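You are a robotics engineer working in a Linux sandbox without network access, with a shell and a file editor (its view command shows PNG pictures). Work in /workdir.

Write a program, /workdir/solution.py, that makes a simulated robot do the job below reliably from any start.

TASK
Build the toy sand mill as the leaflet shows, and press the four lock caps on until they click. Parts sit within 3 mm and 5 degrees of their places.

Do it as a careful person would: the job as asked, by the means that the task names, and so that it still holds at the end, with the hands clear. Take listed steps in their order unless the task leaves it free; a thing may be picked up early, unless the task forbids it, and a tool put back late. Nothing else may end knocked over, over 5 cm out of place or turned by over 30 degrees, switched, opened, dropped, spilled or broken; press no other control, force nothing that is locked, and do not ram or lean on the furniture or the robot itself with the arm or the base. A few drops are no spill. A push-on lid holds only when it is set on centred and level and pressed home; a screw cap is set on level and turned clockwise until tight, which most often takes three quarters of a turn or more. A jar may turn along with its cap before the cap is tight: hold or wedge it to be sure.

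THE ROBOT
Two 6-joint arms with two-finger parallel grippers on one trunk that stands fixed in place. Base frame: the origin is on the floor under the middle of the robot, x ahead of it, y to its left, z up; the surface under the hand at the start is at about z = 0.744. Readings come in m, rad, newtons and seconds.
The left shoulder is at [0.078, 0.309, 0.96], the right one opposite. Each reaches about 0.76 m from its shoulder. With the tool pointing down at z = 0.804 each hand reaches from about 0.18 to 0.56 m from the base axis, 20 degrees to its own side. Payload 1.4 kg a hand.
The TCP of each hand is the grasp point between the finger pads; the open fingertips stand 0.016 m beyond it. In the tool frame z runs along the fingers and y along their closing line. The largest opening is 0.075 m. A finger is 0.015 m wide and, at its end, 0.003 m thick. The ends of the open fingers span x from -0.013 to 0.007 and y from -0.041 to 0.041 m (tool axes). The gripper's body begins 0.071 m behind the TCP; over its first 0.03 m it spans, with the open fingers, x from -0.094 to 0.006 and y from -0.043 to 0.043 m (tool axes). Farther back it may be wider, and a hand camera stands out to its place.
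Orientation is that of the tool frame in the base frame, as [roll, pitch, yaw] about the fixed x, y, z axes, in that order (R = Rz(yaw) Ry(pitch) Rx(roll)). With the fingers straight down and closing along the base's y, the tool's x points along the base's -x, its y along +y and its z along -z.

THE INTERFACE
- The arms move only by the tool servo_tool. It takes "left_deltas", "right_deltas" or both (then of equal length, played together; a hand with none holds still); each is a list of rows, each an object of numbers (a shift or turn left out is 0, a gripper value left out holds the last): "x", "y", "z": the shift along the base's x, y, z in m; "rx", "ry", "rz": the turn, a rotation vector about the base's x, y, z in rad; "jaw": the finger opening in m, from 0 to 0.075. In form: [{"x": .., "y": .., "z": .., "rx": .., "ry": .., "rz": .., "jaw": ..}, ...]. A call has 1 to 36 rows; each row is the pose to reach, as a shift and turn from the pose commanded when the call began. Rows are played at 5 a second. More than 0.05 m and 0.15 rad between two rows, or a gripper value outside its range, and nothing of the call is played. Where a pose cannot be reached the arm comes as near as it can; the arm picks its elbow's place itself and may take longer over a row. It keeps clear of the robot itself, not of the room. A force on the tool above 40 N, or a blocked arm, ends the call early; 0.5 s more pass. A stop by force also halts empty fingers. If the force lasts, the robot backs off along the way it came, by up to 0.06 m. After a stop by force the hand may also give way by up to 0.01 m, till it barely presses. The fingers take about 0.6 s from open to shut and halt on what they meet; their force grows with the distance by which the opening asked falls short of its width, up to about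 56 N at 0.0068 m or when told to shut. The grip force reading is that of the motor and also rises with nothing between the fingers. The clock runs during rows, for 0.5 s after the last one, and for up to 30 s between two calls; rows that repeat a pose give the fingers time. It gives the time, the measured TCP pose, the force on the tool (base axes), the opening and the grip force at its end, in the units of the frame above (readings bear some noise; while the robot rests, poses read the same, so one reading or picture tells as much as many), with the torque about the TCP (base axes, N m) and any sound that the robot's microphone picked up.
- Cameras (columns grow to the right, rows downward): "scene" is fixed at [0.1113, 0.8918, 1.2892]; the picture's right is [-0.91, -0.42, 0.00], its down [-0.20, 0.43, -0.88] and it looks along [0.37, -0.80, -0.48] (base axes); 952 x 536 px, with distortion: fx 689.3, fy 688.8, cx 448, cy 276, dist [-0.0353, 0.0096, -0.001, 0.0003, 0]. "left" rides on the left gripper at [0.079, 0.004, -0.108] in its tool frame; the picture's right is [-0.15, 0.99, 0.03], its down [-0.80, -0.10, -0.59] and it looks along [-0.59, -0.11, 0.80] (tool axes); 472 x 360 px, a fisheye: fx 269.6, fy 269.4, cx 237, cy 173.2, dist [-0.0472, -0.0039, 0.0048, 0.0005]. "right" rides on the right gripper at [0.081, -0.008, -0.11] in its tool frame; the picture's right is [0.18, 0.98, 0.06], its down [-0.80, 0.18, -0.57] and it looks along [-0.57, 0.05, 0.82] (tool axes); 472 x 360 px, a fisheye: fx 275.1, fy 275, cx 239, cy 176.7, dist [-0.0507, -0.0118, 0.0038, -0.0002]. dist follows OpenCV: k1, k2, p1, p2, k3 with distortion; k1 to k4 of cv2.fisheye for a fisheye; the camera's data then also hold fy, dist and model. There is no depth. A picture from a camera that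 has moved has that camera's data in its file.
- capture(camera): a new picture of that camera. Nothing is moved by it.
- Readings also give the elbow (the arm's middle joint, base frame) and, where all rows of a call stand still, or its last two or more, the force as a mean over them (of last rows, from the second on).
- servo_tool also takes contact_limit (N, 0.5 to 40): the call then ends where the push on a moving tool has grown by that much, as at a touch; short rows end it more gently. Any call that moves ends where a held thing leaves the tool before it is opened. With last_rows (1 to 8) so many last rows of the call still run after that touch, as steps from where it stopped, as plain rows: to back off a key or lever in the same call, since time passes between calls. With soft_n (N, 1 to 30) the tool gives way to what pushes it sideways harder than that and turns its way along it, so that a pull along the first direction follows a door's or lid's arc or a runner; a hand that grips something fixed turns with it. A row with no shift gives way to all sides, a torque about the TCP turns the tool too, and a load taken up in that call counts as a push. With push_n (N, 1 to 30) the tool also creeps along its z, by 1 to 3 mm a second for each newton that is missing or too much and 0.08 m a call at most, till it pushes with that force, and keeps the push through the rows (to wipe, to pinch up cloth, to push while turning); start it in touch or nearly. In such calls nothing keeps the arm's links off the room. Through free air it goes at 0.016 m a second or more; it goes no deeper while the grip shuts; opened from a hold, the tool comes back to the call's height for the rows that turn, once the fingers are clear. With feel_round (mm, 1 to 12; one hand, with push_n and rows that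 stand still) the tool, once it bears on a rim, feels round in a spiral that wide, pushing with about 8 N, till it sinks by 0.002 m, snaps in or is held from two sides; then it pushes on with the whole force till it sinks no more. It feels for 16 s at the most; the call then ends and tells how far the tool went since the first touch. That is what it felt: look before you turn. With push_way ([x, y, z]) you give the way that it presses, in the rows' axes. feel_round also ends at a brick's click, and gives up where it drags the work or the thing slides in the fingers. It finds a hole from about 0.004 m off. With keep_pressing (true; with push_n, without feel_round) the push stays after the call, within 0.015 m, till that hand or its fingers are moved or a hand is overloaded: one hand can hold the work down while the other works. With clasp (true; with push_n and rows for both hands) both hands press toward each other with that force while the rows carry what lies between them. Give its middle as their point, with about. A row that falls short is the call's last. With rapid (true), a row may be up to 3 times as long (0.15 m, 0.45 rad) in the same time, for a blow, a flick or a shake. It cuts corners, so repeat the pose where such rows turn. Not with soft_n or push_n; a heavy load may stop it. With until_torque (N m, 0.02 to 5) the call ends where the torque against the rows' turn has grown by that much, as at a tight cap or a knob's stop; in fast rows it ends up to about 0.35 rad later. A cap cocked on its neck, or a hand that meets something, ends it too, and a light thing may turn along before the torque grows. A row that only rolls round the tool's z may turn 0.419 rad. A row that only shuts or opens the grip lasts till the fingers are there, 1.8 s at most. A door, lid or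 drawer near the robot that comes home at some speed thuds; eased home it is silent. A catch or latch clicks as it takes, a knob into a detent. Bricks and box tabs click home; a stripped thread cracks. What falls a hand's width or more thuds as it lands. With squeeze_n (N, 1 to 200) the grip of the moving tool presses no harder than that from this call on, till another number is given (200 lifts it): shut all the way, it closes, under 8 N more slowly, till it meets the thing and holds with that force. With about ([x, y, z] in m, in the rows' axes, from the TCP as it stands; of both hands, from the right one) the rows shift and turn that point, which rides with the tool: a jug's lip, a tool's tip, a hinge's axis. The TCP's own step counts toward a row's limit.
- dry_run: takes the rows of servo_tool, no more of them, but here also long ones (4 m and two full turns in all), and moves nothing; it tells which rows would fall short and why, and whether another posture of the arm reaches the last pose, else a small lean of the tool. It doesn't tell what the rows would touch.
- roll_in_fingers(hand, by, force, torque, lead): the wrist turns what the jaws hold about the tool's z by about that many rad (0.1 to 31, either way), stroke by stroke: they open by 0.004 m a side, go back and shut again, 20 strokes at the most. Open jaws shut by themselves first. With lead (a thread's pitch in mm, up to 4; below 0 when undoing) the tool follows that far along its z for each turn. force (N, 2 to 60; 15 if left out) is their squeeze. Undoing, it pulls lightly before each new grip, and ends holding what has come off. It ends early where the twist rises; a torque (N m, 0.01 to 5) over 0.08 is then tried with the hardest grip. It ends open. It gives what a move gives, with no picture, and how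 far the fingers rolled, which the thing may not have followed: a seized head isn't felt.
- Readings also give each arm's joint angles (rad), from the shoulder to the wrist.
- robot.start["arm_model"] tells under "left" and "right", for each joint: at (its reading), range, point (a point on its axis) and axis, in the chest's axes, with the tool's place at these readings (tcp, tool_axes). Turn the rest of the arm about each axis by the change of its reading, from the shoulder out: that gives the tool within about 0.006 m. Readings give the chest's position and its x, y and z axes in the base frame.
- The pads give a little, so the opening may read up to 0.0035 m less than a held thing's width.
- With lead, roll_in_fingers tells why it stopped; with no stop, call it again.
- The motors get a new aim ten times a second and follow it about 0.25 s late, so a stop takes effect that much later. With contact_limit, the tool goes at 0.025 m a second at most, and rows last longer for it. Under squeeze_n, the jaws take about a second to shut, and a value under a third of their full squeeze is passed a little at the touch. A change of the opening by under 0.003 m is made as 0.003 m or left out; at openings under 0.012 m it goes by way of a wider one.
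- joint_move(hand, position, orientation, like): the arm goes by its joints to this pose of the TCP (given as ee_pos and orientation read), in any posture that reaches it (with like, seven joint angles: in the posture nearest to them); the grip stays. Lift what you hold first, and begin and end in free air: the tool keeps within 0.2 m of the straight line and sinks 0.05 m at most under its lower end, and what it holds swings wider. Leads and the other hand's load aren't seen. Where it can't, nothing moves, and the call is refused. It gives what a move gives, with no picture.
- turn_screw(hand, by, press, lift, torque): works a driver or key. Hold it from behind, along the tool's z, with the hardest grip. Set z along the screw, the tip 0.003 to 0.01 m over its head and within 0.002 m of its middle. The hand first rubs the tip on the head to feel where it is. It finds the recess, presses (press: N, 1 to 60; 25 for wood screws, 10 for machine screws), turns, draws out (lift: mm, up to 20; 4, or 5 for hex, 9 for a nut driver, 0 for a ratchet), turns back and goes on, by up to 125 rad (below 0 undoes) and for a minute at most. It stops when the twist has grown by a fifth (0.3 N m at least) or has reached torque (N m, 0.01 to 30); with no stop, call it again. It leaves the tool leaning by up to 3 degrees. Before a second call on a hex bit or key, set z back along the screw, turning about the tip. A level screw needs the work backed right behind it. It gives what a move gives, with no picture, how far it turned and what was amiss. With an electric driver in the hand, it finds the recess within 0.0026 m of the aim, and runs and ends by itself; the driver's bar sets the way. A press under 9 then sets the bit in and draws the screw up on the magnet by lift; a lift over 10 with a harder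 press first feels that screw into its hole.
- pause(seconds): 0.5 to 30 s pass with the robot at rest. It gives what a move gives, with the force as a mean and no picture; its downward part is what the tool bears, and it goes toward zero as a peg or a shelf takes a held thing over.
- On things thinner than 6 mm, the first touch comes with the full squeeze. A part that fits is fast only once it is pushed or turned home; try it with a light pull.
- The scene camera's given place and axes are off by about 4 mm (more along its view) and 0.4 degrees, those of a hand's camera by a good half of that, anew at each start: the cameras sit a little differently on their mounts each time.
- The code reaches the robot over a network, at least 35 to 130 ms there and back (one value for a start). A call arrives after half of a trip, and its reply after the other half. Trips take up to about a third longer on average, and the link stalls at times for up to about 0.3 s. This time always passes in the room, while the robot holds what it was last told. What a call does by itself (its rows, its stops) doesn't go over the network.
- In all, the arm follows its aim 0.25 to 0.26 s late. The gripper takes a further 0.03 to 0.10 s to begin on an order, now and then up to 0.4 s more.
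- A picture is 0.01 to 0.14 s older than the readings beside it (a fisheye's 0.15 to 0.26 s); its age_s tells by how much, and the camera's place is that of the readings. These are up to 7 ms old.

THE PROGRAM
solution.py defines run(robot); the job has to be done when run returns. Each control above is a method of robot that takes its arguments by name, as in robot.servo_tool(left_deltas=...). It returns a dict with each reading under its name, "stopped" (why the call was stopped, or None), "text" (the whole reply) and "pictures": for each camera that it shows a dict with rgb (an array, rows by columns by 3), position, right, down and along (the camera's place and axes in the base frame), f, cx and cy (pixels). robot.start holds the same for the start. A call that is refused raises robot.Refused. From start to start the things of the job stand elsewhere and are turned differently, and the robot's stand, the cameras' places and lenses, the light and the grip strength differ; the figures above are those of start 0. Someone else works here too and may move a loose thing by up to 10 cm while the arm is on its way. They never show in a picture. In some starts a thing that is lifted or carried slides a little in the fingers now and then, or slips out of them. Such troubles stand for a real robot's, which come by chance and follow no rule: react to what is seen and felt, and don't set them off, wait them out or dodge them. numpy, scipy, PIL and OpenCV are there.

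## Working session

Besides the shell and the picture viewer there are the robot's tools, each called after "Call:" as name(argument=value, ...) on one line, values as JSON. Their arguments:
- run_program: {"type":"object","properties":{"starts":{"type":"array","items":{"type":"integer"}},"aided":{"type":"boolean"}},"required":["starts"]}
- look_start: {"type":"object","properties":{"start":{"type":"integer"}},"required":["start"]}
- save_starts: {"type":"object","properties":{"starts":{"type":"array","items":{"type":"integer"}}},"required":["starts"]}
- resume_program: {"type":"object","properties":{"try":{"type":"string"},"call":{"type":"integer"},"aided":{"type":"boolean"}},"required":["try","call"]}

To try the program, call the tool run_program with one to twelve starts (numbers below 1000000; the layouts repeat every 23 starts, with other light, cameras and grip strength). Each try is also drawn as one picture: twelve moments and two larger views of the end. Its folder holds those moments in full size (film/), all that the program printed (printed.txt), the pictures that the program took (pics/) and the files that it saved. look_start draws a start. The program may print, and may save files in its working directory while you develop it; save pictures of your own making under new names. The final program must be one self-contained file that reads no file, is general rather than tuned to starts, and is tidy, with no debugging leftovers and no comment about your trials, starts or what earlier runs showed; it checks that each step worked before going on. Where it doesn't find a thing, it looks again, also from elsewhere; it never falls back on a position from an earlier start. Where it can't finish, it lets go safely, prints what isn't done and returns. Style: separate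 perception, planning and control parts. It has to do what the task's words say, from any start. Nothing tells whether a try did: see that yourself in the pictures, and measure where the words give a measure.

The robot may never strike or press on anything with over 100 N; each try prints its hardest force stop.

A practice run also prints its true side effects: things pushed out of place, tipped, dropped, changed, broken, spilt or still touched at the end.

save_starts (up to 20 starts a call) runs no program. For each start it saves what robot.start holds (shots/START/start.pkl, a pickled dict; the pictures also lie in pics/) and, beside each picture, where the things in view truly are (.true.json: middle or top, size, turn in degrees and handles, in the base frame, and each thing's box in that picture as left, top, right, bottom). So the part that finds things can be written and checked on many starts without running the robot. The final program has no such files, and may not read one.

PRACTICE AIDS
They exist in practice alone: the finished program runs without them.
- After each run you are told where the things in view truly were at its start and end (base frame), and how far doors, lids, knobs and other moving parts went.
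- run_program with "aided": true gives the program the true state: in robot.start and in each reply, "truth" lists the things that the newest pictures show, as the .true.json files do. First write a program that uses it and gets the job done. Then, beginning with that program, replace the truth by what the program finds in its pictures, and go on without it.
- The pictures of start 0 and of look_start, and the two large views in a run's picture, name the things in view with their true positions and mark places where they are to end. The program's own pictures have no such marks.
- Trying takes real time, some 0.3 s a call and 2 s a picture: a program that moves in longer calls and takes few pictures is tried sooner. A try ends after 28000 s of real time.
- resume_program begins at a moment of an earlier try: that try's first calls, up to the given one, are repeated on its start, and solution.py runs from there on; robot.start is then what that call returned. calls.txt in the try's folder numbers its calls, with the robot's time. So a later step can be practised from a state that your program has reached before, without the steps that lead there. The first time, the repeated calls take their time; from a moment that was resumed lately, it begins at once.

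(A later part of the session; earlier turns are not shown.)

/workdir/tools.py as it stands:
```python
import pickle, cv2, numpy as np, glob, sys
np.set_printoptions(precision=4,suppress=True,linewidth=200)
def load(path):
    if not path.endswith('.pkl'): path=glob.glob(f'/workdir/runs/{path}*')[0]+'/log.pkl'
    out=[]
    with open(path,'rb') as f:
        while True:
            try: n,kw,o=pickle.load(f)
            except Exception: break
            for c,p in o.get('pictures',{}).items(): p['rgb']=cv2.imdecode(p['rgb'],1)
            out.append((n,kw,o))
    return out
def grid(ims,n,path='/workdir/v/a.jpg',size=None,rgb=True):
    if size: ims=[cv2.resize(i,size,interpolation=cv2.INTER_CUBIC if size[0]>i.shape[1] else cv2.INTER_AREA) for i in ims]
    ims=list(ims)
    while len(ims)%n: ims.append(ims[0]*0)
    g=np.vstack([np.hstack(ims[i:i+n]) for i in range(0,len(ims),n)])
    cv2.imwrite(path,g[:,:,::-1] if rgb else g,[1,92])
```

```bash
cd /workdir && cat src/e_plan.py
```

```text
# ======================================================================================
# Planning: where the parts belong
# ======================================================================================

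class Seat:
    """A part's place in the mill: its spot over the base (mm), and the points of other seats that carry it."""

    ENTRY = {"short": PIN_HEIGHT, "tall": PIN_HEIGHT, "deck": PIN_HEIGHT, "cap": PIN_HEIGHT - DECK_THICKNESS,
             "big": 14.0, "small": 14.0, "hopper": SPOUT_HEIGHT, "sieve": HOPPER_HEIGHT - LEDGE_HEIGHT}

    def __init__(self, kind, spot, anchors):
        self.kind, self.spot, self.anchors, self.part = kind, np.array(spot, float), anchors, None
        self.entry = self.ENTRY.get(kind, 0) * MM

    def nominal(self, world):
        return world.where(world.base) @ pose(self.spot * MM * world.scale)

    def actual(self, world):
        """The pose that fits the carrying parts as they really stand."""
        T, size = self.nominal(world), MM * world.scale
        if any(seat.part is None for seat, _ in self.anchors):
            return T
        wanted = np.array([(x, y, self.spot[2]) - self.spot for _, (x, y) in self.anchors]) * size
        found = np.array([apply(inverse(T) @ world.where(seat.part), point + (self.spot - seat.spot) * size)
                          for (seat, _), point in zip(self.anchors, wanted)])
        a, b = wanted - wanted.mean(0), found - found.mean(0)
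        turn = rot(EZ * math.atan2(np.cross(a, b)[:, 2].sum(), (a * b).sum() + 1e-9))
        return T @ pose(found.mean(0) - turn @ wanted.mean(0), turn)


def leaflet(base):
    """The seats in the order of the leaflet's steps."""
    ground = Seat("base", (0, 0, 0), [])
    ground.part = base
    seats, below, z = [], {1: ground, -1: ground}, PLATE_HEIGHT
    for frame, wheel in zip(FRAMES, WHEELS):
        below = {j: Seat(frame, (0, j * PIN_Y, z), [(below[j], (i * PIN_X, j * PIN_Y)) for i in (1, -1)]) for j in below}
        axle = Seat(wheel, (0, 0, z + BAR_TOP[frame] + AXLE_RADIUS), [(below[j], (0, j * PIN_Y)) for j in below])
        seats += [below[1], below[-1], axle]
        z += POST_HEIGHT[frame]
    pins = [(below[j], (i * PIN_X, j * PIN_Y)) for i, j in CORNERS]
    deck = Seat("deck", (0, 0, z), pins)
    caps = [Seat("cap", (x, y, z + DECK_THICKNESS), [(frame, (x, y))]) for frame, (x, y) in pins]
    hopper = Seat("hopper", (0, 0, z + COLLAR_TOP - SPOUT_HEIGHT), [(deck, (0, 0))])
    return seats + [deck] + caps + [hopper, Seat("sieve", hopper.spot + LEDGE_HEIGHT * EZ, [(hopper, (0, 0))])]


def symmetries(kind):
    count = 24 if kind in ROUND else 2
    return np.array([pose(turn=rot(EZ * 2 * math.pi * k / count)) for k in range(count)])


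# ======================================================================================
# Planning: room to move
# ======================================================================================

class Obstacles:
    """The table, the robot's trunk and some parts, as points."""

    FAR = 0.03
    TRUNK = np.array([(x, y, z) for y in np.arange(-0.44, 0.441, 0.01)
                      for x, z in [(0.16, 0.78), (0.16, 0.8), (0.16, 0.82), (0.16, 0.84)]
                      + [(x, 0.86) for x in np.arange(0.06, 0.161, 0.02)]])

    def __init__(self, world, poses):
        self.world, self.table = world, world.table_height
        self.points = np.vstack([self.TRUNK] + [apply(T, self.skin(part) * world.scale) for part, T in poses.items()])
        self.tree = cKDTree(self.points)

    @staticmethod
    def skin(part):
        skin = part.shape.skin
        if part.kind == "hopper":
            return skin[(skin[:, 2] < (HOPPER_HEIGHT - 1) * MM) | (np.hypot(*skin.T[:2]) > (HOPPER_RADIUS - 2) * MM)]
        return skin

    def distance(self, shape, T, scale=1.0):
        near = self.tree.query_ball_point(apply(T, shape.centre * scale), shape.radius * scale + self.FAR)
        local = apply(inverse(T), self.points[near]) / scale
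        local = local[((local > shape.low - self.FAR) & (local < shape.high + self.FAR)).all(1)]
        return min(shape.distance(local).min() * scale, self.FAR) if len(local) else self.FAR

    def height(self, shape, T, scale=1.0):
        return (shape.corners @ T[2, :3]).min() * scale + T[2, 3] - self.table

    def finger_room(self, tool, opening):
        return min(self.distance(SHAPES["finger+"], tool @ pose(EY * opening / 2)),
                   self.distance(SHAPES["finger-"], tool @ pose(-EY * opening / 2)))

    def room(self, hand, tool, opening, q=None):
        """The least distance between the arm and the obstacles; its bulky bodies count as 4 mm nearer."""
        arm = self.world.arms[hand]
        read, points, _ = arm.kin.chain(arm.rough_joints(tool) if q is None else q)
        elbow, wrist, centre = apply(tool @ inverse(read), points[2:5])
        bodies = [("palm", tool), ("bracket", tool), ("wrist", pose(wrist, turning(EZ, centre - wrist))),
                  ("link", pose(elbow, turning(EZ, wrist - elbow)))]
        bulk = min(min(self.distance(SHAPES[kind], T) - 0.004, self.height(SHAPES[kind], T)) for kind, T in bodies)
        return min(bulk, self.finger_room(tool, opening))


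def joint_line(a, b, step=0.07):
    return list(np.linspace(a, b, int(np.abs((b - a) * [1, 1, 1, 0.7, 0.6, 0.5]).max() / step) + 2)[1:])


def route(world, hand, goal, opening):
    """Joint angles along a way to the goal's joint angles: up, across and down, as low as is safe."""
    arm, start = world.arms[hand], world.postures[hand].joints
    obstacles = Obstacles(world, {part: world.where(part) for part in world.known() if part.holder != hand})
    load = [(part.shape, part.node.guess().T) for part in world.known() if part.holder == hand]

    def room(q):
        tool = arm.tool(q).T
        rooms = [obstacles.room(hand, tool, opening, q), tool[2, 3] - 0.02 - obstacles.table]
        for shape, T in load:
            rooms += [obstacles.distance(shape, tool @ T, world.scale), obstacles.height(shape, tool @ T, world.scale)]
        return min(rooms)

    def rise(q, height):
        way, T = [q], arm.kin.forward(q)
        while T[2, 3] < height - 0.01:
            T = shifted(T, 0.02 * EZ)
            q = arm.kin.inverse(T)
            way.append(np.clip(q, arm.kin.LOW + 0.06, arm.kin.HIGH - 0.06))
        return way

    best = (-np.inf, None)
    lowest = min(arm.kin.forward(q)[2, 3] for q in (start, goal))
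    for height in np.arange(lowest, max(lowest, obstacles.table + 0.36) + 0.01, 0.04):
        up, down = rise(start, height), rise(goal, height)[::-1]
        across = joint_line(up[-1], down[0])
        least = min(room(q) for q in [up[-1]] + across)
        best = max(best, (least, up[1:] + across + down[1:]), key=lambda b: b[0])
        if least > 0.022:
            break
    return best[1]


# ======================================================================================
# Planning: how to hold a part, and where to take it
# ======================================================================================

Hold = collections.namedtuple("Hold", "T width cost")
Move = collections.namedtuple("Move", "cost part hand hold goal final")
PICK_SLACK, RELEASE_SLACK, WIDEST = 0.02, 0.011, 0.075


def handles(kind):
    """Places to grip (mm): point, axis, whether it is round about that axis, width, the tips' overlap, and cost."""
    if kind in FRAMES:
        yield (0, 0, BAR_TOP[kind] - 6), EY, False, 9.5, 11, 0.0
        for side in (1, -1):
            yield (side * PIN_X, 0, POST_HEIGHT[kind] - 8), EZ, True, 2 * POST_RADIUS, 14, 2.0
    elif kind in WHEELS:
        yield (0, 0, 0), EY, False, 2 * DRUM_HALF, -5 - DRUM_RADIUS[kind] / 4, 0.0
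        for side in (1, -1):
            yield (0, side * 38, 0), EY, True, 2 * AXLE_RADIUS, 8, 8.0
    elif kind == "hopper":
        for x, y in unit(circle(1, 24)):
            yield ((HOPPER_RADIUS - 1) * x, (HOPPER_RADIUS - 1) * y, HOPPER_HEIGHT), np.array([x, y, 0]), False, 2.2, 5.8, 0.0
    else:
        height, radius, overlap = {"deck": (COLLAR_TOP - 4, COLLAR_RADIUS, 8.5), "sieve": (15, KNOB_RADIUS, 8.5),
                                   "cap": (8, CAP_RADIUS, 5)}[kind]
        yield (0, 0, height), EZ, True, 2 * radius, overlap, 0.0


def holds(kind, turn, scale):
    """Ways to hold a part that is turned like this, with a level closing line. The tool poses are in its frame."""
    found, up = [], turn[2]
    for point, axis, is_round, width, overlap, cost in handles(kind):
        if not is_round:
            lines = [axis, -axis] if abs(axis @ up) < 0.4 else []
        elif abs(axis @ up) > 0.9:
            lines = [rot(axis * k * math.pi / 12) @ EX for k in range(24)]
        else:
            lines = [unit(np.cross(axis, up)) * side for side in (1, -1)]
        for y, tilt in itertools.product(lines, np.radians([-30, -15, 0, 10, 20, 30, 38, 45, 50, 55, 60, 65])):
            down, cos, sin = unit(y * (up @ y) - up), math.cos(tilt), math.sin(tilt)
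            back = skew(y) @ down
            x, z = cos * back + sin * down, cos * down - sin * back
            if overlap < 0:
                tip = overlap * z
            else:
                tip = 6 * z + (overlap - 6 * cos - TIP_HALF * abs(sin)) * down
            T = pose((np.array(point) * scale + tip - TIP_LENGTH * z) * MM, np.array([x, y, z]).T)
            found.append(Hold(T, width * MM * scale, cost))
    return found


class Planner:
    """Chooses the next move for a part among others that stand at given poses."""

    RELAY_COST = 2.0

    def __init__(self, world, part, poses, free_spots):
        self.world, self.part, self.T, self.free_spots = world, part, poses[part], free_spots
        self.others = Obstacles(world, {other: T for other, T in poses.items() if other is not part})
        self.own = Obstacles(world, {part: np.eye(4)})
        self.rooms, self.fits = {}, {}

    def effort(self, hand, tools, weight=1.0):
        """The cost of reaching a stack of tool poses from above; it grows near limits and with odd tilts."""
        arm = self.world.arms[hand]
        q = arm.rough_joints(tools)
        slack = np.minimum(arm.kin.slack(q), arm.kin.slack(arm.rough_joints(pose(0.03 * EZ) @ tools)) + 0.02)
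        tilt = np.degrees(np.arctan2(-tools[..., 2, 0], -tools[..., 2, 2]))
        cost = (np.maximum(0.35 - slack, 0) / 0.2) ** 2 + weight * ((tilt - 20) / 22) ** 2 + 0.1 * q[..., 5] ** 2
        cost += 0.5 * q[..., 4] ** 2 + 2 * np.maximum(q[..., 2] - 2.3, 0) + 0.4 * np.maximum(1.3 - q[..., 2], 0)
        return np.where(slack > 0.06, cost, np.inf)

    def squeeze(self, hand, hold, tool, slack):
        """The cost of how narrow it is around the arm with this hold."""
        if id(hold) not in self.fits:
            self.fits[id(hold)] = hold, (self.own.finger_room(hold.T, hold.width + 0.005) > 0.0005
                                         and self.own.distance(SHAPES["palm"], hold.T) > 0.002)
        if not self.fits[id(hold)][1]:
            return np.inf
        key = (hand, slack, (tool.round(4) + 0.0).tobytes())
        if key not in self.rooms:
            opening, room = hold.width + slack, np.inf
            for lift in (0.004, 0.022, 0.045):
                if room > 0.002:
                    room = min(room, self.others.room(hand, shifted(tool, lift * EZ), opening))
            self.rooms[key] = room
        room = self.rooms[key]
        return (max(0.01 - room, 0) / 0.004) ** 2 if room > 0.002 else np.inf

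    def best_holds(self, hand, options, places, count):
        """The cheapest holds that work at all places. A place is (its alternative poses, finger slack, weight)."""
        tools = [poses[:, None] @ np.array([hold.T for hold in options]) for poses, _, _ in places]
        bound = sum(self.effort(hand, t, weight) + weight * np.array([hold.cost for hold in options])
                    for t, (_, _, weight) in zip(tools, places))
        found = []
        for variant, index in zip(*np.unravel_index(np.argsort(bound, axis=None), bound.shape)):
            cost = bound[variant, index]
            if cost >= (found[-1][0] if len(found) == count else np.inf):
                break
            for t, (_, slack, _) in zip(tools, places):
                if cost < np.inf:
                    cost += self.squeeze(hand, options[index], t[variant % len(t), index], slack)
            if cost < np.inf:
                found = sorted(found + [(cost, hand, options[index], variant)], key=lambda f: f[0])[:count]
        return found

    def to_seat(self, T):
        """The first move of the cheapest way to this pose: straight there, or by a new grip on the way."""
        kind, scale = self.part.kind, self.world.scale
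        goals = T @ symmetries(kind)
        here, there = (self.T[None], PICK_SLACK, 0.3), (goals, RELEASE_SLACK, 1.0)
        options = holds(kind, self.T[:3, :3], scale)
        moves = [Move(cost, self.part, hand, hold, goals[variant], True)
                 for h in HANDS for cost, hand, hold, variant in self.best_holds(h, options, [here, there], 1)]
        if not moves or min(move.cost for move in moves) > self.RELAY_COST + 0.5:
            options = holds(kind, np.eye(3), scale)
            endings = [e for h in HANDS for e in self.best_holds(h, options, [(T[None], RELEASE_SLACK, 1.0)], 4)]
            moves += self.relays(endings) if endings else []
        return min(moves, key=lambda move: move.cost, default=None)

    def relays(self, endings):
        """The cheapest move, if any, that sets the part down where one of these holds can be taken."""
        kind, scale = self.part.kind, self.world.scale
        options = holds(kind, self.T[:3, :3], scale)
        count = 4 if self.T[2, 2] > 0.9 else 16
        starts = [s for h in HANDS for s in self.best_holds(h, options, [(self.T[None], PICK_SLACK, 0.3)], count)]
        stands, crowding = self.stands()
        if not starts or not len(stands):
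            return []
        turns = symmetries(kind)[::3 if kind in ROUND else 1]
        endings = [(cost, hand, hold._replace(T=turn @ hold.T), 0) for cost, hand, hold, _ in endings for turn in turns]
        legs = [(choices, slack, np.array([cost + self.effort(hand, stands @ hold.T, 0.3) for cost, hand, hold, _ in choices]))
                for choices, slack in ((starts, RELEASE_SLACK), (endings, PICK_SLACK))]
        bound, best = crowding + legs[0][2].min(0) + legs[1][2].min(0), []
        for index in np.argsort(bound)[:150]:
            limit = best[0].cost - self.RELAY_COST if best else np.inf
            if bound[index] >= limit:
                break
            cost = bound[index]
            for choices, slack, costs in legs[::-1]:
                _, hand, hold, _ = choices[costs[:, index].argmin()]
                cost += self.squeeze(hand, hold, stands[index] @ hold.T, slack)
            if cost < limit:
                best = [Move(cost + self.RELAY_COST, self.part, hand, hold, stands[index], False)]
        return best

    def stands(self):
        """Poses in which the part could stand free on the table, and the cost of their nearness to other things."""
        shape, scale = self.part.shape, self.world.scale
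        radius = np.hypot(*shape.corners.T[:2]).max() * scale
        spots = self.free_spots[self.free_spots[:, 2] > radius + 0.015, :2]
        gaps = cKDTree(self.others.points[:, :2]).query(spots)[0] - radius
        spots, gaps = spots[gaps > 0.012], gaps[gaps > 0.012]
        to_mill = np.linalg.norm(spots - self.world.where(self.world.base)[:2, 3], axis=1)
        crowding = np.maximum(0.045 - gaps, 0) * 20 + np.maximum(0.16 + radius - to_mill, 0) * 10 + to_mill
        yaws = np.array([pose(turn=rot(EZ * yaw)) for yaw in np.radians(np.arange(0, 360, 20))])
        stands = np.tile(yaws, (len(spots), 1, 1, 1))
        stands[..., :3, 3] = level(spots, self.world.table_height - shape.low[2] * scale)[:, None]
        return stands.reshape(-1, 4, 4), np.repeat(crowding, len(yaws))
```

```bash
cd /workdir && cat src/f_control.py src/g_task.py src/x_log.py src/x_dbg.py src/x_run.py; cat d.sh g.py
```

```text
# ======================================================================================
# Control: moving soft, sticky arms
# ======================================================================================

class Setback(Exception):
    """Something didn't go as planned."""


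class Arm:
    """Moves one arm. Each joint's command leads it by the lag that its friction causes, which is learnt."""

    STIFFNESS = np.array([80.0, 80.0, 80.0, 10.0, 10.0, 10.0])
    LAG_PER_TORQUE = np.array([0, 2.1, 2.1, 5, 5, 0]) * 0.001
    SCATTER = np.array([2, 2.4, 3.2, 3.1, 3.1, 2.7]) * 0.001

    def __init__(self, rig, hand):
        self.rig, self.hand, self.model = rig, hand, rig.world.arms[hand]
        self.kin, start = self.model.kin, rig.robot.start
        self.commanded, self.joints = read_pose(start, hand), self.kin.joints(start)
        self.friction, self.bias, self.lessons = np.array([8, 6, 8, 13, 14, 14]) * 0.001, np.zeros(6), np.zeros(6)
        self.way, self.gripping = np.zeros(6), False
        self.read(start)

    def read(self, reply):
        joints = self.kin.joints(reply)
        travel = joints - self.joints
        self.way = np.clip(self.way + np.sign(travel) * np.maximum(np.abs(travel) - 0.001, 0) / 0.002, -1, 1)
        self.joints, self.gap = joints, reply[self.hand + "_finger_gap"]
        self.force = np.array(reply.get(self.hand + "_mean force") or reply[self.hand + "_force"])
        return Posture(joints, self.way, self.gap, self.gripping)

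    @property
    def tool(self):
        return self.model.tool(self.joints, self.way).T

    def lead(self, q, way):
        return self.bias + way * (self.friction + self.LAG_PER_TORQUE * np.abs(self.model.weight_torques(q)))

    def play(self, aims, jaw=None, **options):
        """Command these joint angles in turn."""
        poses, last = [self.commanded], self.kin.inverse(self.commanded)
        for aim in np.clip(aims, self.kin.LOW, self.kin.HIGH):
            step = difference(self.kin.forward(aim), poses[-1])
            count = int(max(np.linalg.norm(step[:3]) / 0.044, np.linalg.norm(step[3:]) / 0.135)) + 1
            poses += [self.kin.forward(q) for q in np.linspace(last, aim, count + 1)[1:]]
            last = aim
        for first in range(1, len(poses), 36):
            batch = poses[first:first + 36]
            rows = [dict(zip(("x", "y", "z", "rx", "ry", "rz"), difference(T, self.commanded).tolist())) for T in batch]
            if jaw is not None:
                rows = [dict(row, jaw=float(min(jaw, WIDEST))) for row in rows]
            reply = self.rig.robot.servo_tool(**{self.hand + "_deltas": rows}, **options)
            self.rig.read(reply)
            self.commanded = read_pose(reply, self.hand) if reply["stopped"] else batch[-1]
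            if reply["stopped"]:
                raise Setback(reply["stopped"])

    def follow(self, path, jaw=None, free=True):
        """Take the joints along these angles. A move through free air teaches the friction."""
        aims, way, turned_at, last = [], np.zeros(6), self.joints, self.joints
        for q in path:
            new_way = np.where(np.abs(q - last) > 1e-5, np.sign(q - last), way)
            turned_at, way = np.where(new_way != way, last, turned_at), new_way
            aims += [last + 0.8 * self.lead(last, way)] * (not aims) + [q + self.lead(q, way)]
            last = q
        self.play(aims + aims[-1:], jaw)
        taught = free * (np.abs(last - turned_at) > 0.012)
        self.lessons += taught
        lesson = taught * np.clip(last - self.joints, -0.01, 0.01) * np.maximum(1 / (self.lessons + 3), 0.1)
        self.bias, self.friction = self.bias + lesson, self.friction + 0.7 * lesson * way

    def travel_to(self, q, jaw=None):
        """Go to these joint angles over everything, and ease in at the end."""
        path = [self.joints] + route(self.rig.world, self.hand, q, max(self.gap, jaw or 0))
        first = [path[0] + share * (path[1] - path[0]) for share in (0.15, 0.45)] * (len(path) > 2)
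        self.follow(first + path[1:-1] + [q + share * (path[-2] - q) for share in (0.45, 0.15, 0)], jaw)

    def travel(self, T, jaw=None):
        self.travel_to(self.model.joints_for(T), jaw)

    def glide(self, T, pace=0.008, free=True):
        """Go straight and slowly to a near pose."""
        start, step = self.tool, difference(T, self.tool)
        count = int(max(np.linalg.norm(step[:3]) / pace, np.linalg.norm(step[3:]) / 0.04)) + 2
        path = [self.model.joints_for(moved(start, step * share)) for share in np.linspace(0, 1, count + 1)]
        end = self.model.joints_for(T, np.sign(path[-1] - path[-2]))
        blend = np.linspace(self.joints - path[0], end - path[-1], count + 1)
        self.follow((path + blend)[1:], free=free)

    def miss(self, T, focus):
        """Shift of a point on the tool, and turn, that are still needed to reach a pose."""
        return difference(T @ pose(focus), self.tool @ pose(focus))

    def nudge(self, T, focus, weights, free=True):
        """A small, exact move. Every joint that moves adds scatter, so only the joints that pay are used."""
        error, best = self.miss(T, focus), (np.inf, None)
        J = self.kin.jacobian(self.joints, focus) * weights[:, None]
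        noise = (J ** 2).sum(0) * self.SCATTER ** 2
        for used in map(np.array, itertools.product((0, 1), repeat=6)):
            solve = np.linalg.solve((J * used).T @ (J * used) + 1e-5 * np.eye(6), (J * used).T)
            rest = J @ solve @ (error * weights) - error * weights
            if used.any():
                best = min(best, (rest @ rest + noise @ used, solve), key=lambda b: b[0])
        start, q = self.kin.forward(self.joints) @ pose(focus), self.joints
        for _ in range(3):
            q = q + best[1] @ (difference(moved(start, error), self.kin.forward(q) @ pose(focus)) * weights)
        self.follow(np.linspace(self.joints, q, int(np.linalg.norm(error[:3]) / 0.004) + 3)[1:], free=free)

    def settle(self, T, focus, weights, tolerance):
        """Nudge until the weighted miss is within the tolerance."""
        for _ in range(4):
            if np.linalg.norm(self.miss(T, focus) * weights) < tolerance:
                break
            self.nudge(T, focus, weights)
            dbg("     settle", self.miss(T, focus) * 1000)  # dev

    def push(self, forces, focus):
        """From where the arm is, exert these forces in turn through a point on the tool."""
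        J, aims = self.kin.jacobian(self.joints, focus)[:3], []
        for force in forces:
            twist = J.T @ force / self.STIFFNESS
            aims.append(self.joints + twist + self.lead(self.joints, 0.7 * np.tanh(twist / 0.01)))
        self.play(aims)

    def grip(self):
        self.gripping = True
        self.play([self.joints + self.bias] * 5, 0.0)

    def open(self, opening):
        self.gripping = False
        self.play([self.joints + self.bias] * 3, opening)


class Rig:
    """The robot's arms and cameras, tied to the world model."""

    def __init__(self, robot):
        self.robot, self.world, self.sounds = robot, World(robot.start), []
        self.arms = {hand: Arm(self, hand) for hand in HANDS}
        self.read(robot.start)

    def read(self, reply):
        self.world.advance({hand: arm.read(reply) for hand, arm in self.arms.items()})

    def snap(self, camera):
        return Picture(camera, self.robot.capture(camera=camera)["pictures"][camera], self.world.postures)

    def look(self, cameras, watched):
        """Update the world from new pictures, and give them."""
        pictures = [self.snap(camera) for camera in cameras]
        for picture in pictures:
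            self.world.observe(picture, watched)
            dbg_picture(self, picture, watched)  # dev
        return pictures


# ======================================================================================
# The job
# ======================================================================================

class Builder:
    def __init__(self, robot):
        self.rig = Rig(robot)
        self.world, self.arms = self.rig.world, self.rig.arms
        self.seats = leaflet(self.world.base)
        self.parked = set()

    def lookout(self, hand, azimuth, reach, tilt, height=0.24):
        """Joint angles with the tool high over the table. The azimuth counts toward the robot's middle."""
        kin, yaw = self.arms[hand].kin, rot(EZ * azimuth * (-1 if hand == "left" else 1))
        position = kin.origin * [1, 1, 0] + yaw @ [reach, 0, self.world.table_height + height]
        return kin.inverse(pose(position, yaw @ rot(EY * (math.pi - tilt))))

    def park(self, hand):
        if hand not in self.parked:
            self.arms[hand].travel_to(self.lookout(hand, -1.45, 0.2, 0.15, 0.27), WIDEST)
            self.parked.add(hand)

    def take_arm(self, hand):
        self.park(HANDS[hand == "left"])
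        self.parked.discard(hand)
        return self.arms[hand]

    def survey(self):
        world, rig = self.world, self.rig
        pictures = [Picture(name, data, world.postures) for name, data in rig.robot.start["pictures"].items() if name in HANDS]
        for hand in HANDS:
            arm = self.take_arm(hand)
            for azimuth, reach, tilt in ((0.1, 0.26, 0.1), (0.75, 0.28, 0.15), (0.65, 0.42, 0.6), (0.1, 0.4, 0.6), (-0.5, 0.38, 0.5)):
                arm.travel_to(self.lookout(hand, azimuth, reach, tilt), WIDEST)
                pictures.append(rig.snap(hand))
        self.park(hand)
        pictures.insert(0, rig.snap("scene"))
        make_map(world, pictures)
        for picture in pictures: dbg_picture(rig, picture, [])  # dev
        self.free_spots = Finder(world, pictures).table_top()

    def pick(self, move):
        world, part, arm = self.world, move.part, self.take_arm(move.hand)
        target = lambda lift: shifted(world.where(part) @ move.hold.T, lift * EZ)
        arm.travel(target(0.045), move.hold.width + PICK_SLACK)
        if self.rig.look([move.hand], [part])[0].shows(part) is False:
            raise Setback("moved")
        arm.glide(target(0.002))
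        dbg("   down", arm.miss(target(0), 0.01 * EZ) * 1000)  # dev
        if self.rig.look([move.hand], [part])[0].shows(part) is False:
            raise Setback("moved")
        dbg("   seen", arm.miss(target(0), 0.01 * EZ) * 1000)  # dev
        arm.settle(target(0), 0.01 * EZ, np.array([1, 1, 1.3, 0.04, 0.04, 0.03]), 0.0016)
        T = world.where(part)
        arm.grip()
        across = arm.tool[:3, 1]
        world.attach(part, move.hand, shifted(T, across * (across @ (arm.tool - T @ move.hold.T)[:3, 3])), pivot=0.01 * EZ)
        dbg("   gap %.1f of %.1f" % (arm.gap * 1000, move.hold.width * 1000))  # dev
        arm.glide(shifted(arm.tool, 0.03 * EZ), free=False)
        before = part.node.guess().T  # dev
        self.rig.look([move.hand, "scene"], [part])
        dbg("   in hand", difference(part.node.guess().T, before) * 1000, "gap %.1f" % (arm.gap * 1000))  # dev

    def put(self, move, seat):
        world, part, arm = self.world, move.part, self.arms[move.hand]
        turn = inverse(self.planned) @ move.goal
        goal = lambda: seat.actual(world) @ turn if move.final else move.goal
        target = lambda lift: shifted(goal(), lift * EZ) @ inverse(part.node.guess().T)
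        entry = seat.entry if move.final else 0.0
        focus = part.node.guess().T[:3, 3]
        weights = np.array([1, 1, 0.3, 0.03, 0.03, 0.005 if part.kind in ROUND else 0.04])
        watched = [part, world.base] + [s.part for s, _ in seat.anchors]
        arm.travel(target(entry + 0.025))
        if move.final:
            self.rig.look([move.hand, "scene"], watched)
        arm.glide(target(entry + 0.004))
        dbg("   down", arm.miss(target(entry + 0.003), focus) * 1000)  # dev
        for _ in range(3 * move.final):
            self.rig.look([move.hand, "scene"], watched)
            miss = arm.miss(target(entry + 0.003), focus)
            dbg("   seen", miss * 1000)  # dev
            arm.settle(target(entry + 0.003), focus, weights, 0.0009)
            if np.linalg.norm(miss * weights) < 0.003:
                break
        arm.nudge(target(0), focus, weights, free=False)
        dbg("   in", arm.miss(target(0), focus) * 1000, arm.force)  # dev
        for force in ((3, 8, 16, 28) if part.kind == "cap" else (3, 8, 14) if part.kind in FRAMES else (3, 6)) if move.final else (1,):
            arm.push([-EZ * force * share for share in (0.3, 0.6, 1, 1, 1, 0.5, 0.1)], focus)
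            dbg("   push", force, arm.miss(target(0), focus) * 1000, arm.force)  # dev
        if move.final: self.rig.look([move.hand, "scene"], watched); dbg("   seen", arm.miss(target(0), focus) * 1000)  # dev
        T = world.where(part)
        arm.open(move.hold.width + RELEASE_SLACK)
        if move.final:
            world.attach(part, world.base, seat.actual(world))
            seat.part, part.built = part, True
        else:
            world.lay(part, pose(T[:3, 3], rot(EZ * heading(T))))
        arm.glide(shifted(arm.tool, 0.04 * EZ))
        self.rig.look([move.hand, "scene"], watched)
        if move.final: dbg("   RESULT", difference(world.where(part), seat.nominal(world)) * 1000); dbg_truth(self, part)  # dev

    def build(self):
        world = self.world
        for seat in self.seats:
            for _ in range(3):
                if seat.part is not None:
                    break
                dbg_checkpoint(self)  # dev
                poses = {part: world.where(part) for part in world.known()}
                self.planned = seat.actual(world)
                moves = [Planner(world, part, poses, self.free_spots).to_seat(self.planned)
                         for part in poses if part.kind == seat.kind and not part.built]
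                move = min(filter(None, moves), key=lambda m: m.cost)
                dbg_move(self, move)  # dev
                self.pick(move)
                self.put(move, seat)
        for hand in HANDS:
            self.park(hand)

import pickle, time, os, sys, threading, faulthandler
class Logged:
    """Development wrapper that records each call and kills a run that hangs."""
    LIMIT = 2700
    def __init__(self, robot):
        self.r = robot; self.start = robot.start; self.Refused = robot.Refused
        self.f = open('log.pkl', 'wb'); self.n = 0; self.t0 = self.last = time.time()
        self.put('start', {}, robot.start)
        threading.Thread(target=self.dog, daemon=True).start()
    def dog(self):
        while time.time() - self.last < 300 and time.time() - self.t0 < self.LIMIT + 120: time.sleep(2)
        print('WATCHDOG', flush=True); faulthandler.dump_traceback(open('hang.txt', 'w')); os._exit(3)
    def put(self, name, kw, out):
        o = dict(out); o['pictures'] = {c: dict(p, rgb=cv2.imencode('.png', p['rgb'])[1]) for c, p in (out.get('pictures') or {}).items()}
        pickle.dump((name, kw, o), self.f); self.f.flush(); self.n += 1
    def __getattr__(self, name):
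        fn = getattr(self.r, name)
        def call(**kw):
            if time.time() - self.t0 > self.LIMIT: raise SystemError('time limit of the dev run')
            t = time.time(); out = fn(**kw); out['wall'] = time.time() - t; self.last = time.time()
            self.put(name, kw, out); self.out = out
            odd = [l for l in out['text'].split('\n') if not l.startswith(('left_', 'right_', 'chest ', 'time:', 'left joints allow', 'right joints allow', 'taken'))]
            if odd and name != 'capture' and 'DBG' in globals(): dbg('      !!', self.n - 1, odd)
            return out
        return call

np.set_printoptions(precision=1, suppress=True, linewidth=200)
def dbg(*a): print(*a, flush=True, file=DBG)
def dbg_picture(rig, pic, watched):
    w = rig.world; now = w.postures; w.postures = pic.postures; cam, th = w.view(pic); w.postures = now
    B = [(kd, inverse(pic.camera) @ cam @ T if kd in KIT else T, s) for kd, T, s in w.bodies(th)]
    ol = Outline(pic, B, range(len(B))); k = 2; im = cv2.resize(pic.rgb, None, fx=k, fy=k, interpolation=cv2.INTER_CUBIC)
    for p in ol.pixel: cv2.circle(im, tuple(((p + .5) * k * 16 - 8).astype(int).tolist()), 12, (0, 255, 255), -1, cv2.LINE_AA, 4)
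    rig.npic = getattr(rig, 'npic', 0) + 1; os.makedirs('o', exist_ok=True)
    if pic.name == 'scene' and watched:
        im = cv2.getRectSubPix(im, (944, 720), tuple(map(float, 2 * pic.locate(w.where(watched[0])[None, :3, 3])[0])))
    cv2.imwrite('o/%03d.jpg' % rig.npic, im[:, :, ::-1], [1, 85])
    dbg('      pic', rig.npic, pic.name, ' '.join('%s %d/%.2f' % (p.kind, *pic.matches.get(p, (0, 0))) for p in dict.fromkeys(watched)))
def dbg_move(b, m):
    t = b.world.where(m.part) @ m.hold.T
    dbg('MOVE', m.part.kind, m.hand, 'tilt %.0f' % np.degrees(np.arctan2(-t[2, 0], -t[2, 2])), 'width %.0f' % (m.hold.width * 1000), 'final' if m.final else 'relay', 'cost %.1f' % m.cost, b.world.where(m.part)[:3, 3] * 1000, '->', m.goal[:3, 3] * 1000, 'call', b.rig.robot.n - 1, 'wall %.0f cpu %.0f' % (time.time() - b.rig.robot.t0, time.process_time()))
def dbg_truth(b, part):
    th = b.rig.robot.out.get('truth')
    if not th: return
    base = [t for t in th if t['name'] == 'mill base']; c = b.world.where(part)[:3, 3]
    own = sorted((t for t in th if t['name'] == NAMES[part.kind]), key=lambda t: np.linalg.norm(t['centre'][:2] - c[:2]))
    if base and own:
        B = pose(base[0]['centre'][:2] + [base[0]['foot_top_z'][0]], rot(EZ * np.radians(base[0]['yaw']))); t = own[0]
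        dbg('   TRUTH', apply(inverse(B), t['centre']) * 1000 / b.world.scale, 'z', (np.array(t['foot_top_z']) - B[2, 3]) * 1000 / b.world.scale, 'yaw', wrap(t['yaw'] - base[0]['yaw'], 180), 'tilt', t['tilt'], 'base', base[0]['centre'], base[0]['yaw'])
def dbg_checkpoint(b):
    r = b.rig.robot; b.rig.robot = None; os.makedirs('ck', exist_ok=True)
    class P(pickle.Pickler):
        def persistent_id(self, o):
            if isinstance(o, Shape): return 'S' + [k for k, v in SHAPES.items() if v is o][0]
            if isinstance(o, type) and globals().get(o.__name__) is o: return 'C' + o.__name__
    with open('ck/%d.pkl' % (r.n - 1), 'wb') as f: P(f).dump(b)
    b.rig.robot = r
def load_checkpoint(path):
    class U(pickle.Unpickler):
        def persistent_load(self, k): return SHAPES[k[1:]] if k[0] == 'S' else globals()[k[1:]]
    return U(open(path, 'rb')).load()
def run(robot):
    global DBG
    DBG = open('dbg.txt', 'w')
    robot = Logged(robot)
    try:
        if robot.start['time'] > 0:
            path = open('/workdir/resume.txt').read().strip()
            b = load_checkpoint(path); b.rig.robot = robot; robot.n += int(os.path.basename(path)[:-4]); b.rig.read(robot.start)
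        else:
            b = Builder(robot); b.survey()
            dbg('missing', [p.kind for p in b.world.parts if not p.known], 'scale %.4f' % b.world.scale)
        b.build()
    except Exception:
        import traceback; dbg(traceback.format_exc()); print('crash')
    dbg('END wall %.0f cpu %.0f' % (time.time() - robot.t0, time.process_time()))
#!/bin/bash
# d.sh run [grep -v pattern]
grep -Ev "${2:-^$}" runs/$1*/dbg.txt | sed 's/  */ /g' | cut -c1-${W:-190}
from tools import *
d=glob.glob(f'/workdir/runs/{sys.argv[1]}')[0];ims=[cv2.imread(f'{d}/o/{int(n):03d}.jpg') for n in sys.argv[2:]]
n=len(ims);grid(ims,min(n,2 if n<=4 else 3 if n<=9 else 4),size=(944,720) if n<=2 else (755,576) if n<=4 else (590,450) if n<=9 else (472,360),rgb=False)
```

```bash
cd /workdir && cat lib.py t15.py t11.py; ls runs runs/008*; df -h /workdir | tail -1; nproc; free -m
```

```text
import os
os.environ['OMP_NUM_THREADS']=os.environ['OPENBLAS_NUM_THREADS']='1'
from tools import *
import time
for f in sorted(glob.glob('/workdir/src/[a-h]_*.py')):
    if 'dev' not in f: exec(compile(open(f).read(),f,'exec'))
KIND={v:k for k,v in NAMES.items()}
LAY=pickle.load(open('/workdir/layouts.pkl','rb'));LAY[11]=LAY[34]
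def truth_parts(things):
    things=[t for t in things if t['name'] in KIND]
    z=np.mean([t['centre'][2]-t['size'][2]/2 for t in things]);s=[t['size'][0] for t in things if t['name']=='mill base'][0]/0.182
    return [(KIND[t['name']],pose(t['centre'][:2]+[t['centre'][2] if 'wheel' in t['name'] else z],rot(EZ*np.radians(t['yaw'])))) for t in things],z,s
def compare(w,lay):
    parts,z,s=truth_parts(LAY[lay%23]);A=[];B=[];Y=[]
    for p in w.known():
        T=w.where(p);t=min((t for k,t in parts if k==p.kind),key=lambda t:np.linalg.norm(t[:3,3]-T[:3,3]))
        A.append(complex(*T[:2,3]));B.append(complex(*t[:2,3]));Y.append(0 if p.kind in ROUND else np.degrees(wrap(heading(T)-heading(t),np.pi)))
    A,B=np.array(A),np.array(B);c=np.polyfit(A,B,1);e=np.abs(np.polyval(c,A)-B)*1000
    return 'missing %s dz %.1f ds %.4f gauge %.1fmm %.4f worst %.1f mm (%s) yaw %.1f'%([p.kind for p in w.parts if not p.known],(w.table_height-z)*1000,w.scale-s,np.abs((A-B).mean())*1000,abs(c[0]),e.max(),w.known()[e.argmax()].kind,np.abs(Y).max())
def overlay(w,pic,k=2):
    now=w.postures;w.postures=pic.postures;cam,th=w.view(pic);w.postures=now
    B=[(kd,inverse(pic.camera)@cam@T if kd in KIT else T,s) for kd,T,s in w.bodies(th)]
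    return draw(pic,B,k)
def draw(pic,B,k=2):
    ol=Outline(pic,B,range(len(B)));im=cv2.resize(pic.rgb,None,fx=k,fy=k,interpolation=cv2.INTER_CUBIC)
    for p in ol.pixel: cv2.circle(im,tuple(((p+.5)*k*16-8).astype(int).tolist()),14,(0,255,255),-1,cv2.LINE_AA,4)
    return im
class Replay:
    """Feeds logged replies to a checkpointed builder."""
    def __init__(s,run,call):
        import pickle
        exec(open('/workdir/src/x_dbg.py').read(),globals());globals()['DBG']=sys.stdout
        s.dir=glob.glob(f'/workdir/runs/{run}')[0];s.L=load(s.dir+'/log.pkl');s.b=load_checkpoint(f'{s.dir}/ck/{call}.pkl');s.n=call;s.w=s.b.world
    def next(s):
        while True:
            s.n+=1;n,kw,o=s.L[s.n]
            if n=='capture': return Picture(kw['camera'],o['pictures'][kw['camera']],s.w.postures)
            for h in HANDS:
                if 'jaw' in kw.get(h+'_deltas',[{}])[0]: s.b.arms[h].gripping=kw[h+'_deltas'][0]['jaw']==0
            s.b.rig.read(o)
    def part(s,kind): return [p for p in s.w.parts if p.kind==kind]
from lib import *
def mkworld(l,dx=0):
    st=pickle.load(open(f'shots/0/start.pkl','rb'));w=World(st)
    w.advance({h:Posture(w.arms[h].kin.joints(st),np.zeros(6),0.075,False) for h in HANDS})
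    parts,z,s=truth_parts(LAY[l]);w.x[w.size_index]=s-1;w.x[w.table.index[2]]=z-0.742
    for k,T in parts: w.lay([p for p in w.parts if p.kind==k and not p.known][0],shifted(T,[dx,0,0]))
    P=np.array([w.where(p)[:2,3] for p in w.parts]);lo,hi=P.min(0)-0.05,P.max(0)+0.03
    g=np.array(list(itertools.product(np.arange(lo[0],hi[0],0.03),np.arange(lo[1],hi[1],0.03))))
    return w,np.c_[g,np.minimum(g-lo,hi-g).min(1)]
def desc(m,T):
    t=T@m.hold.T;return '%s%d%s%s(%.0f)'%(m.hand[0].upper(),round(np.degrees(np.arctan2(-t[2,0],-t[2,2]))),'p' if m.hold.cost else '','' if m.final else '>',m.cost)
if __name__=='__main__':
  for l in map(int,sys.argv[2:]) if sys.argv[2:] else range(23):
    w,spots=mkworld(l,float(sys.argv[1]));poses={p:w.where(p) for p in w.parts};out=[];t=time.time();done=set()
    for seat in leaflet(w.base):
        s=''
        for k in range(4):
            ms=[Planner(w,p,poses,spots).to_seat(seat.nominal(w)) for p in w.parts if p.kind==seat.kind and p not in done];ms=[m for m in ms if m]
            if not ms: s+='NONE';p=[p for p in w.parts if p.kind==seat.kind and p not in done][0];poses[p]=seat.nominal(w);done.add(p);break
            m=min(ms,key=lambda m:m.cost);s+=desc(m,poses[m.part]);poses[m.part]=m.goal
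            if m.final: done.add(m.part);break
        out.append(seat.kind[:2]+':'+s)
    print(l,'%.0fs'%(time.time()-t),' '.join(out),flush=True)
from lib import *
for name,lay in [('005_start3',3),('005_start0',0),('005_start10',10)]:
    L=load(name);w=World(L[0][2]);pics=[];print(w.used)
    for n,kw,o in L:
        if n!='capture': post={h:Posture(w.arms[h].kin.inverse(read_pose(o,h)),np.zeros(6),o[h+'_finger_gap'],False) for h in HANDS}
        pics+=[Picture(c,p,post) for c,p in o['pictures'].items()]
    by={c:[p for p in pics if p.name==c] for c in('scene','left','right')}
    S=by['scene'][1:2]+by['left'][:6]+by['right'][:6];w.advance(post)
    t=time.time();make_map(w,S);print(name,'%.1fs'%(time.time()-t),compare(w,lay))
    t=time.time();E=[]
    for p in by['left'][6:]+by['right'][6:]:
        w.advance(p.postures);T=w.where(p.name);w.observe(p);E.append(difference(w.where(p.name),T)*1000)
        bad=[(q.kind,c,round(s,2)) for q,(c,s) in p.matches.items() if c>=10 and s<0.7]
        if bad: print('   ',bad)
    print((time.time()-t)/len(E),np.std(E,0),compare(w,lay))
runs:
003_start9
004_start0
005_start0
005_start10
005_start3
007_start0
008_start3
008_start6

runs/008_start3:
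calls.txt
ck
dbg.txt
film
film.png
log.pkl
o
pics
printed.txt
solution.py

runs/008_start6:
calls.txt
ck
dbg.txt
film
film.png
log.pkl
o
pics
printed.txt
solution.py
/dev/vda        252G  2.0G   80G   3% /
2
               total        used        free      shared  buff/cache   available
Mem:            3984         286        3548          13         371        3698
Swap:              0           0           0
```

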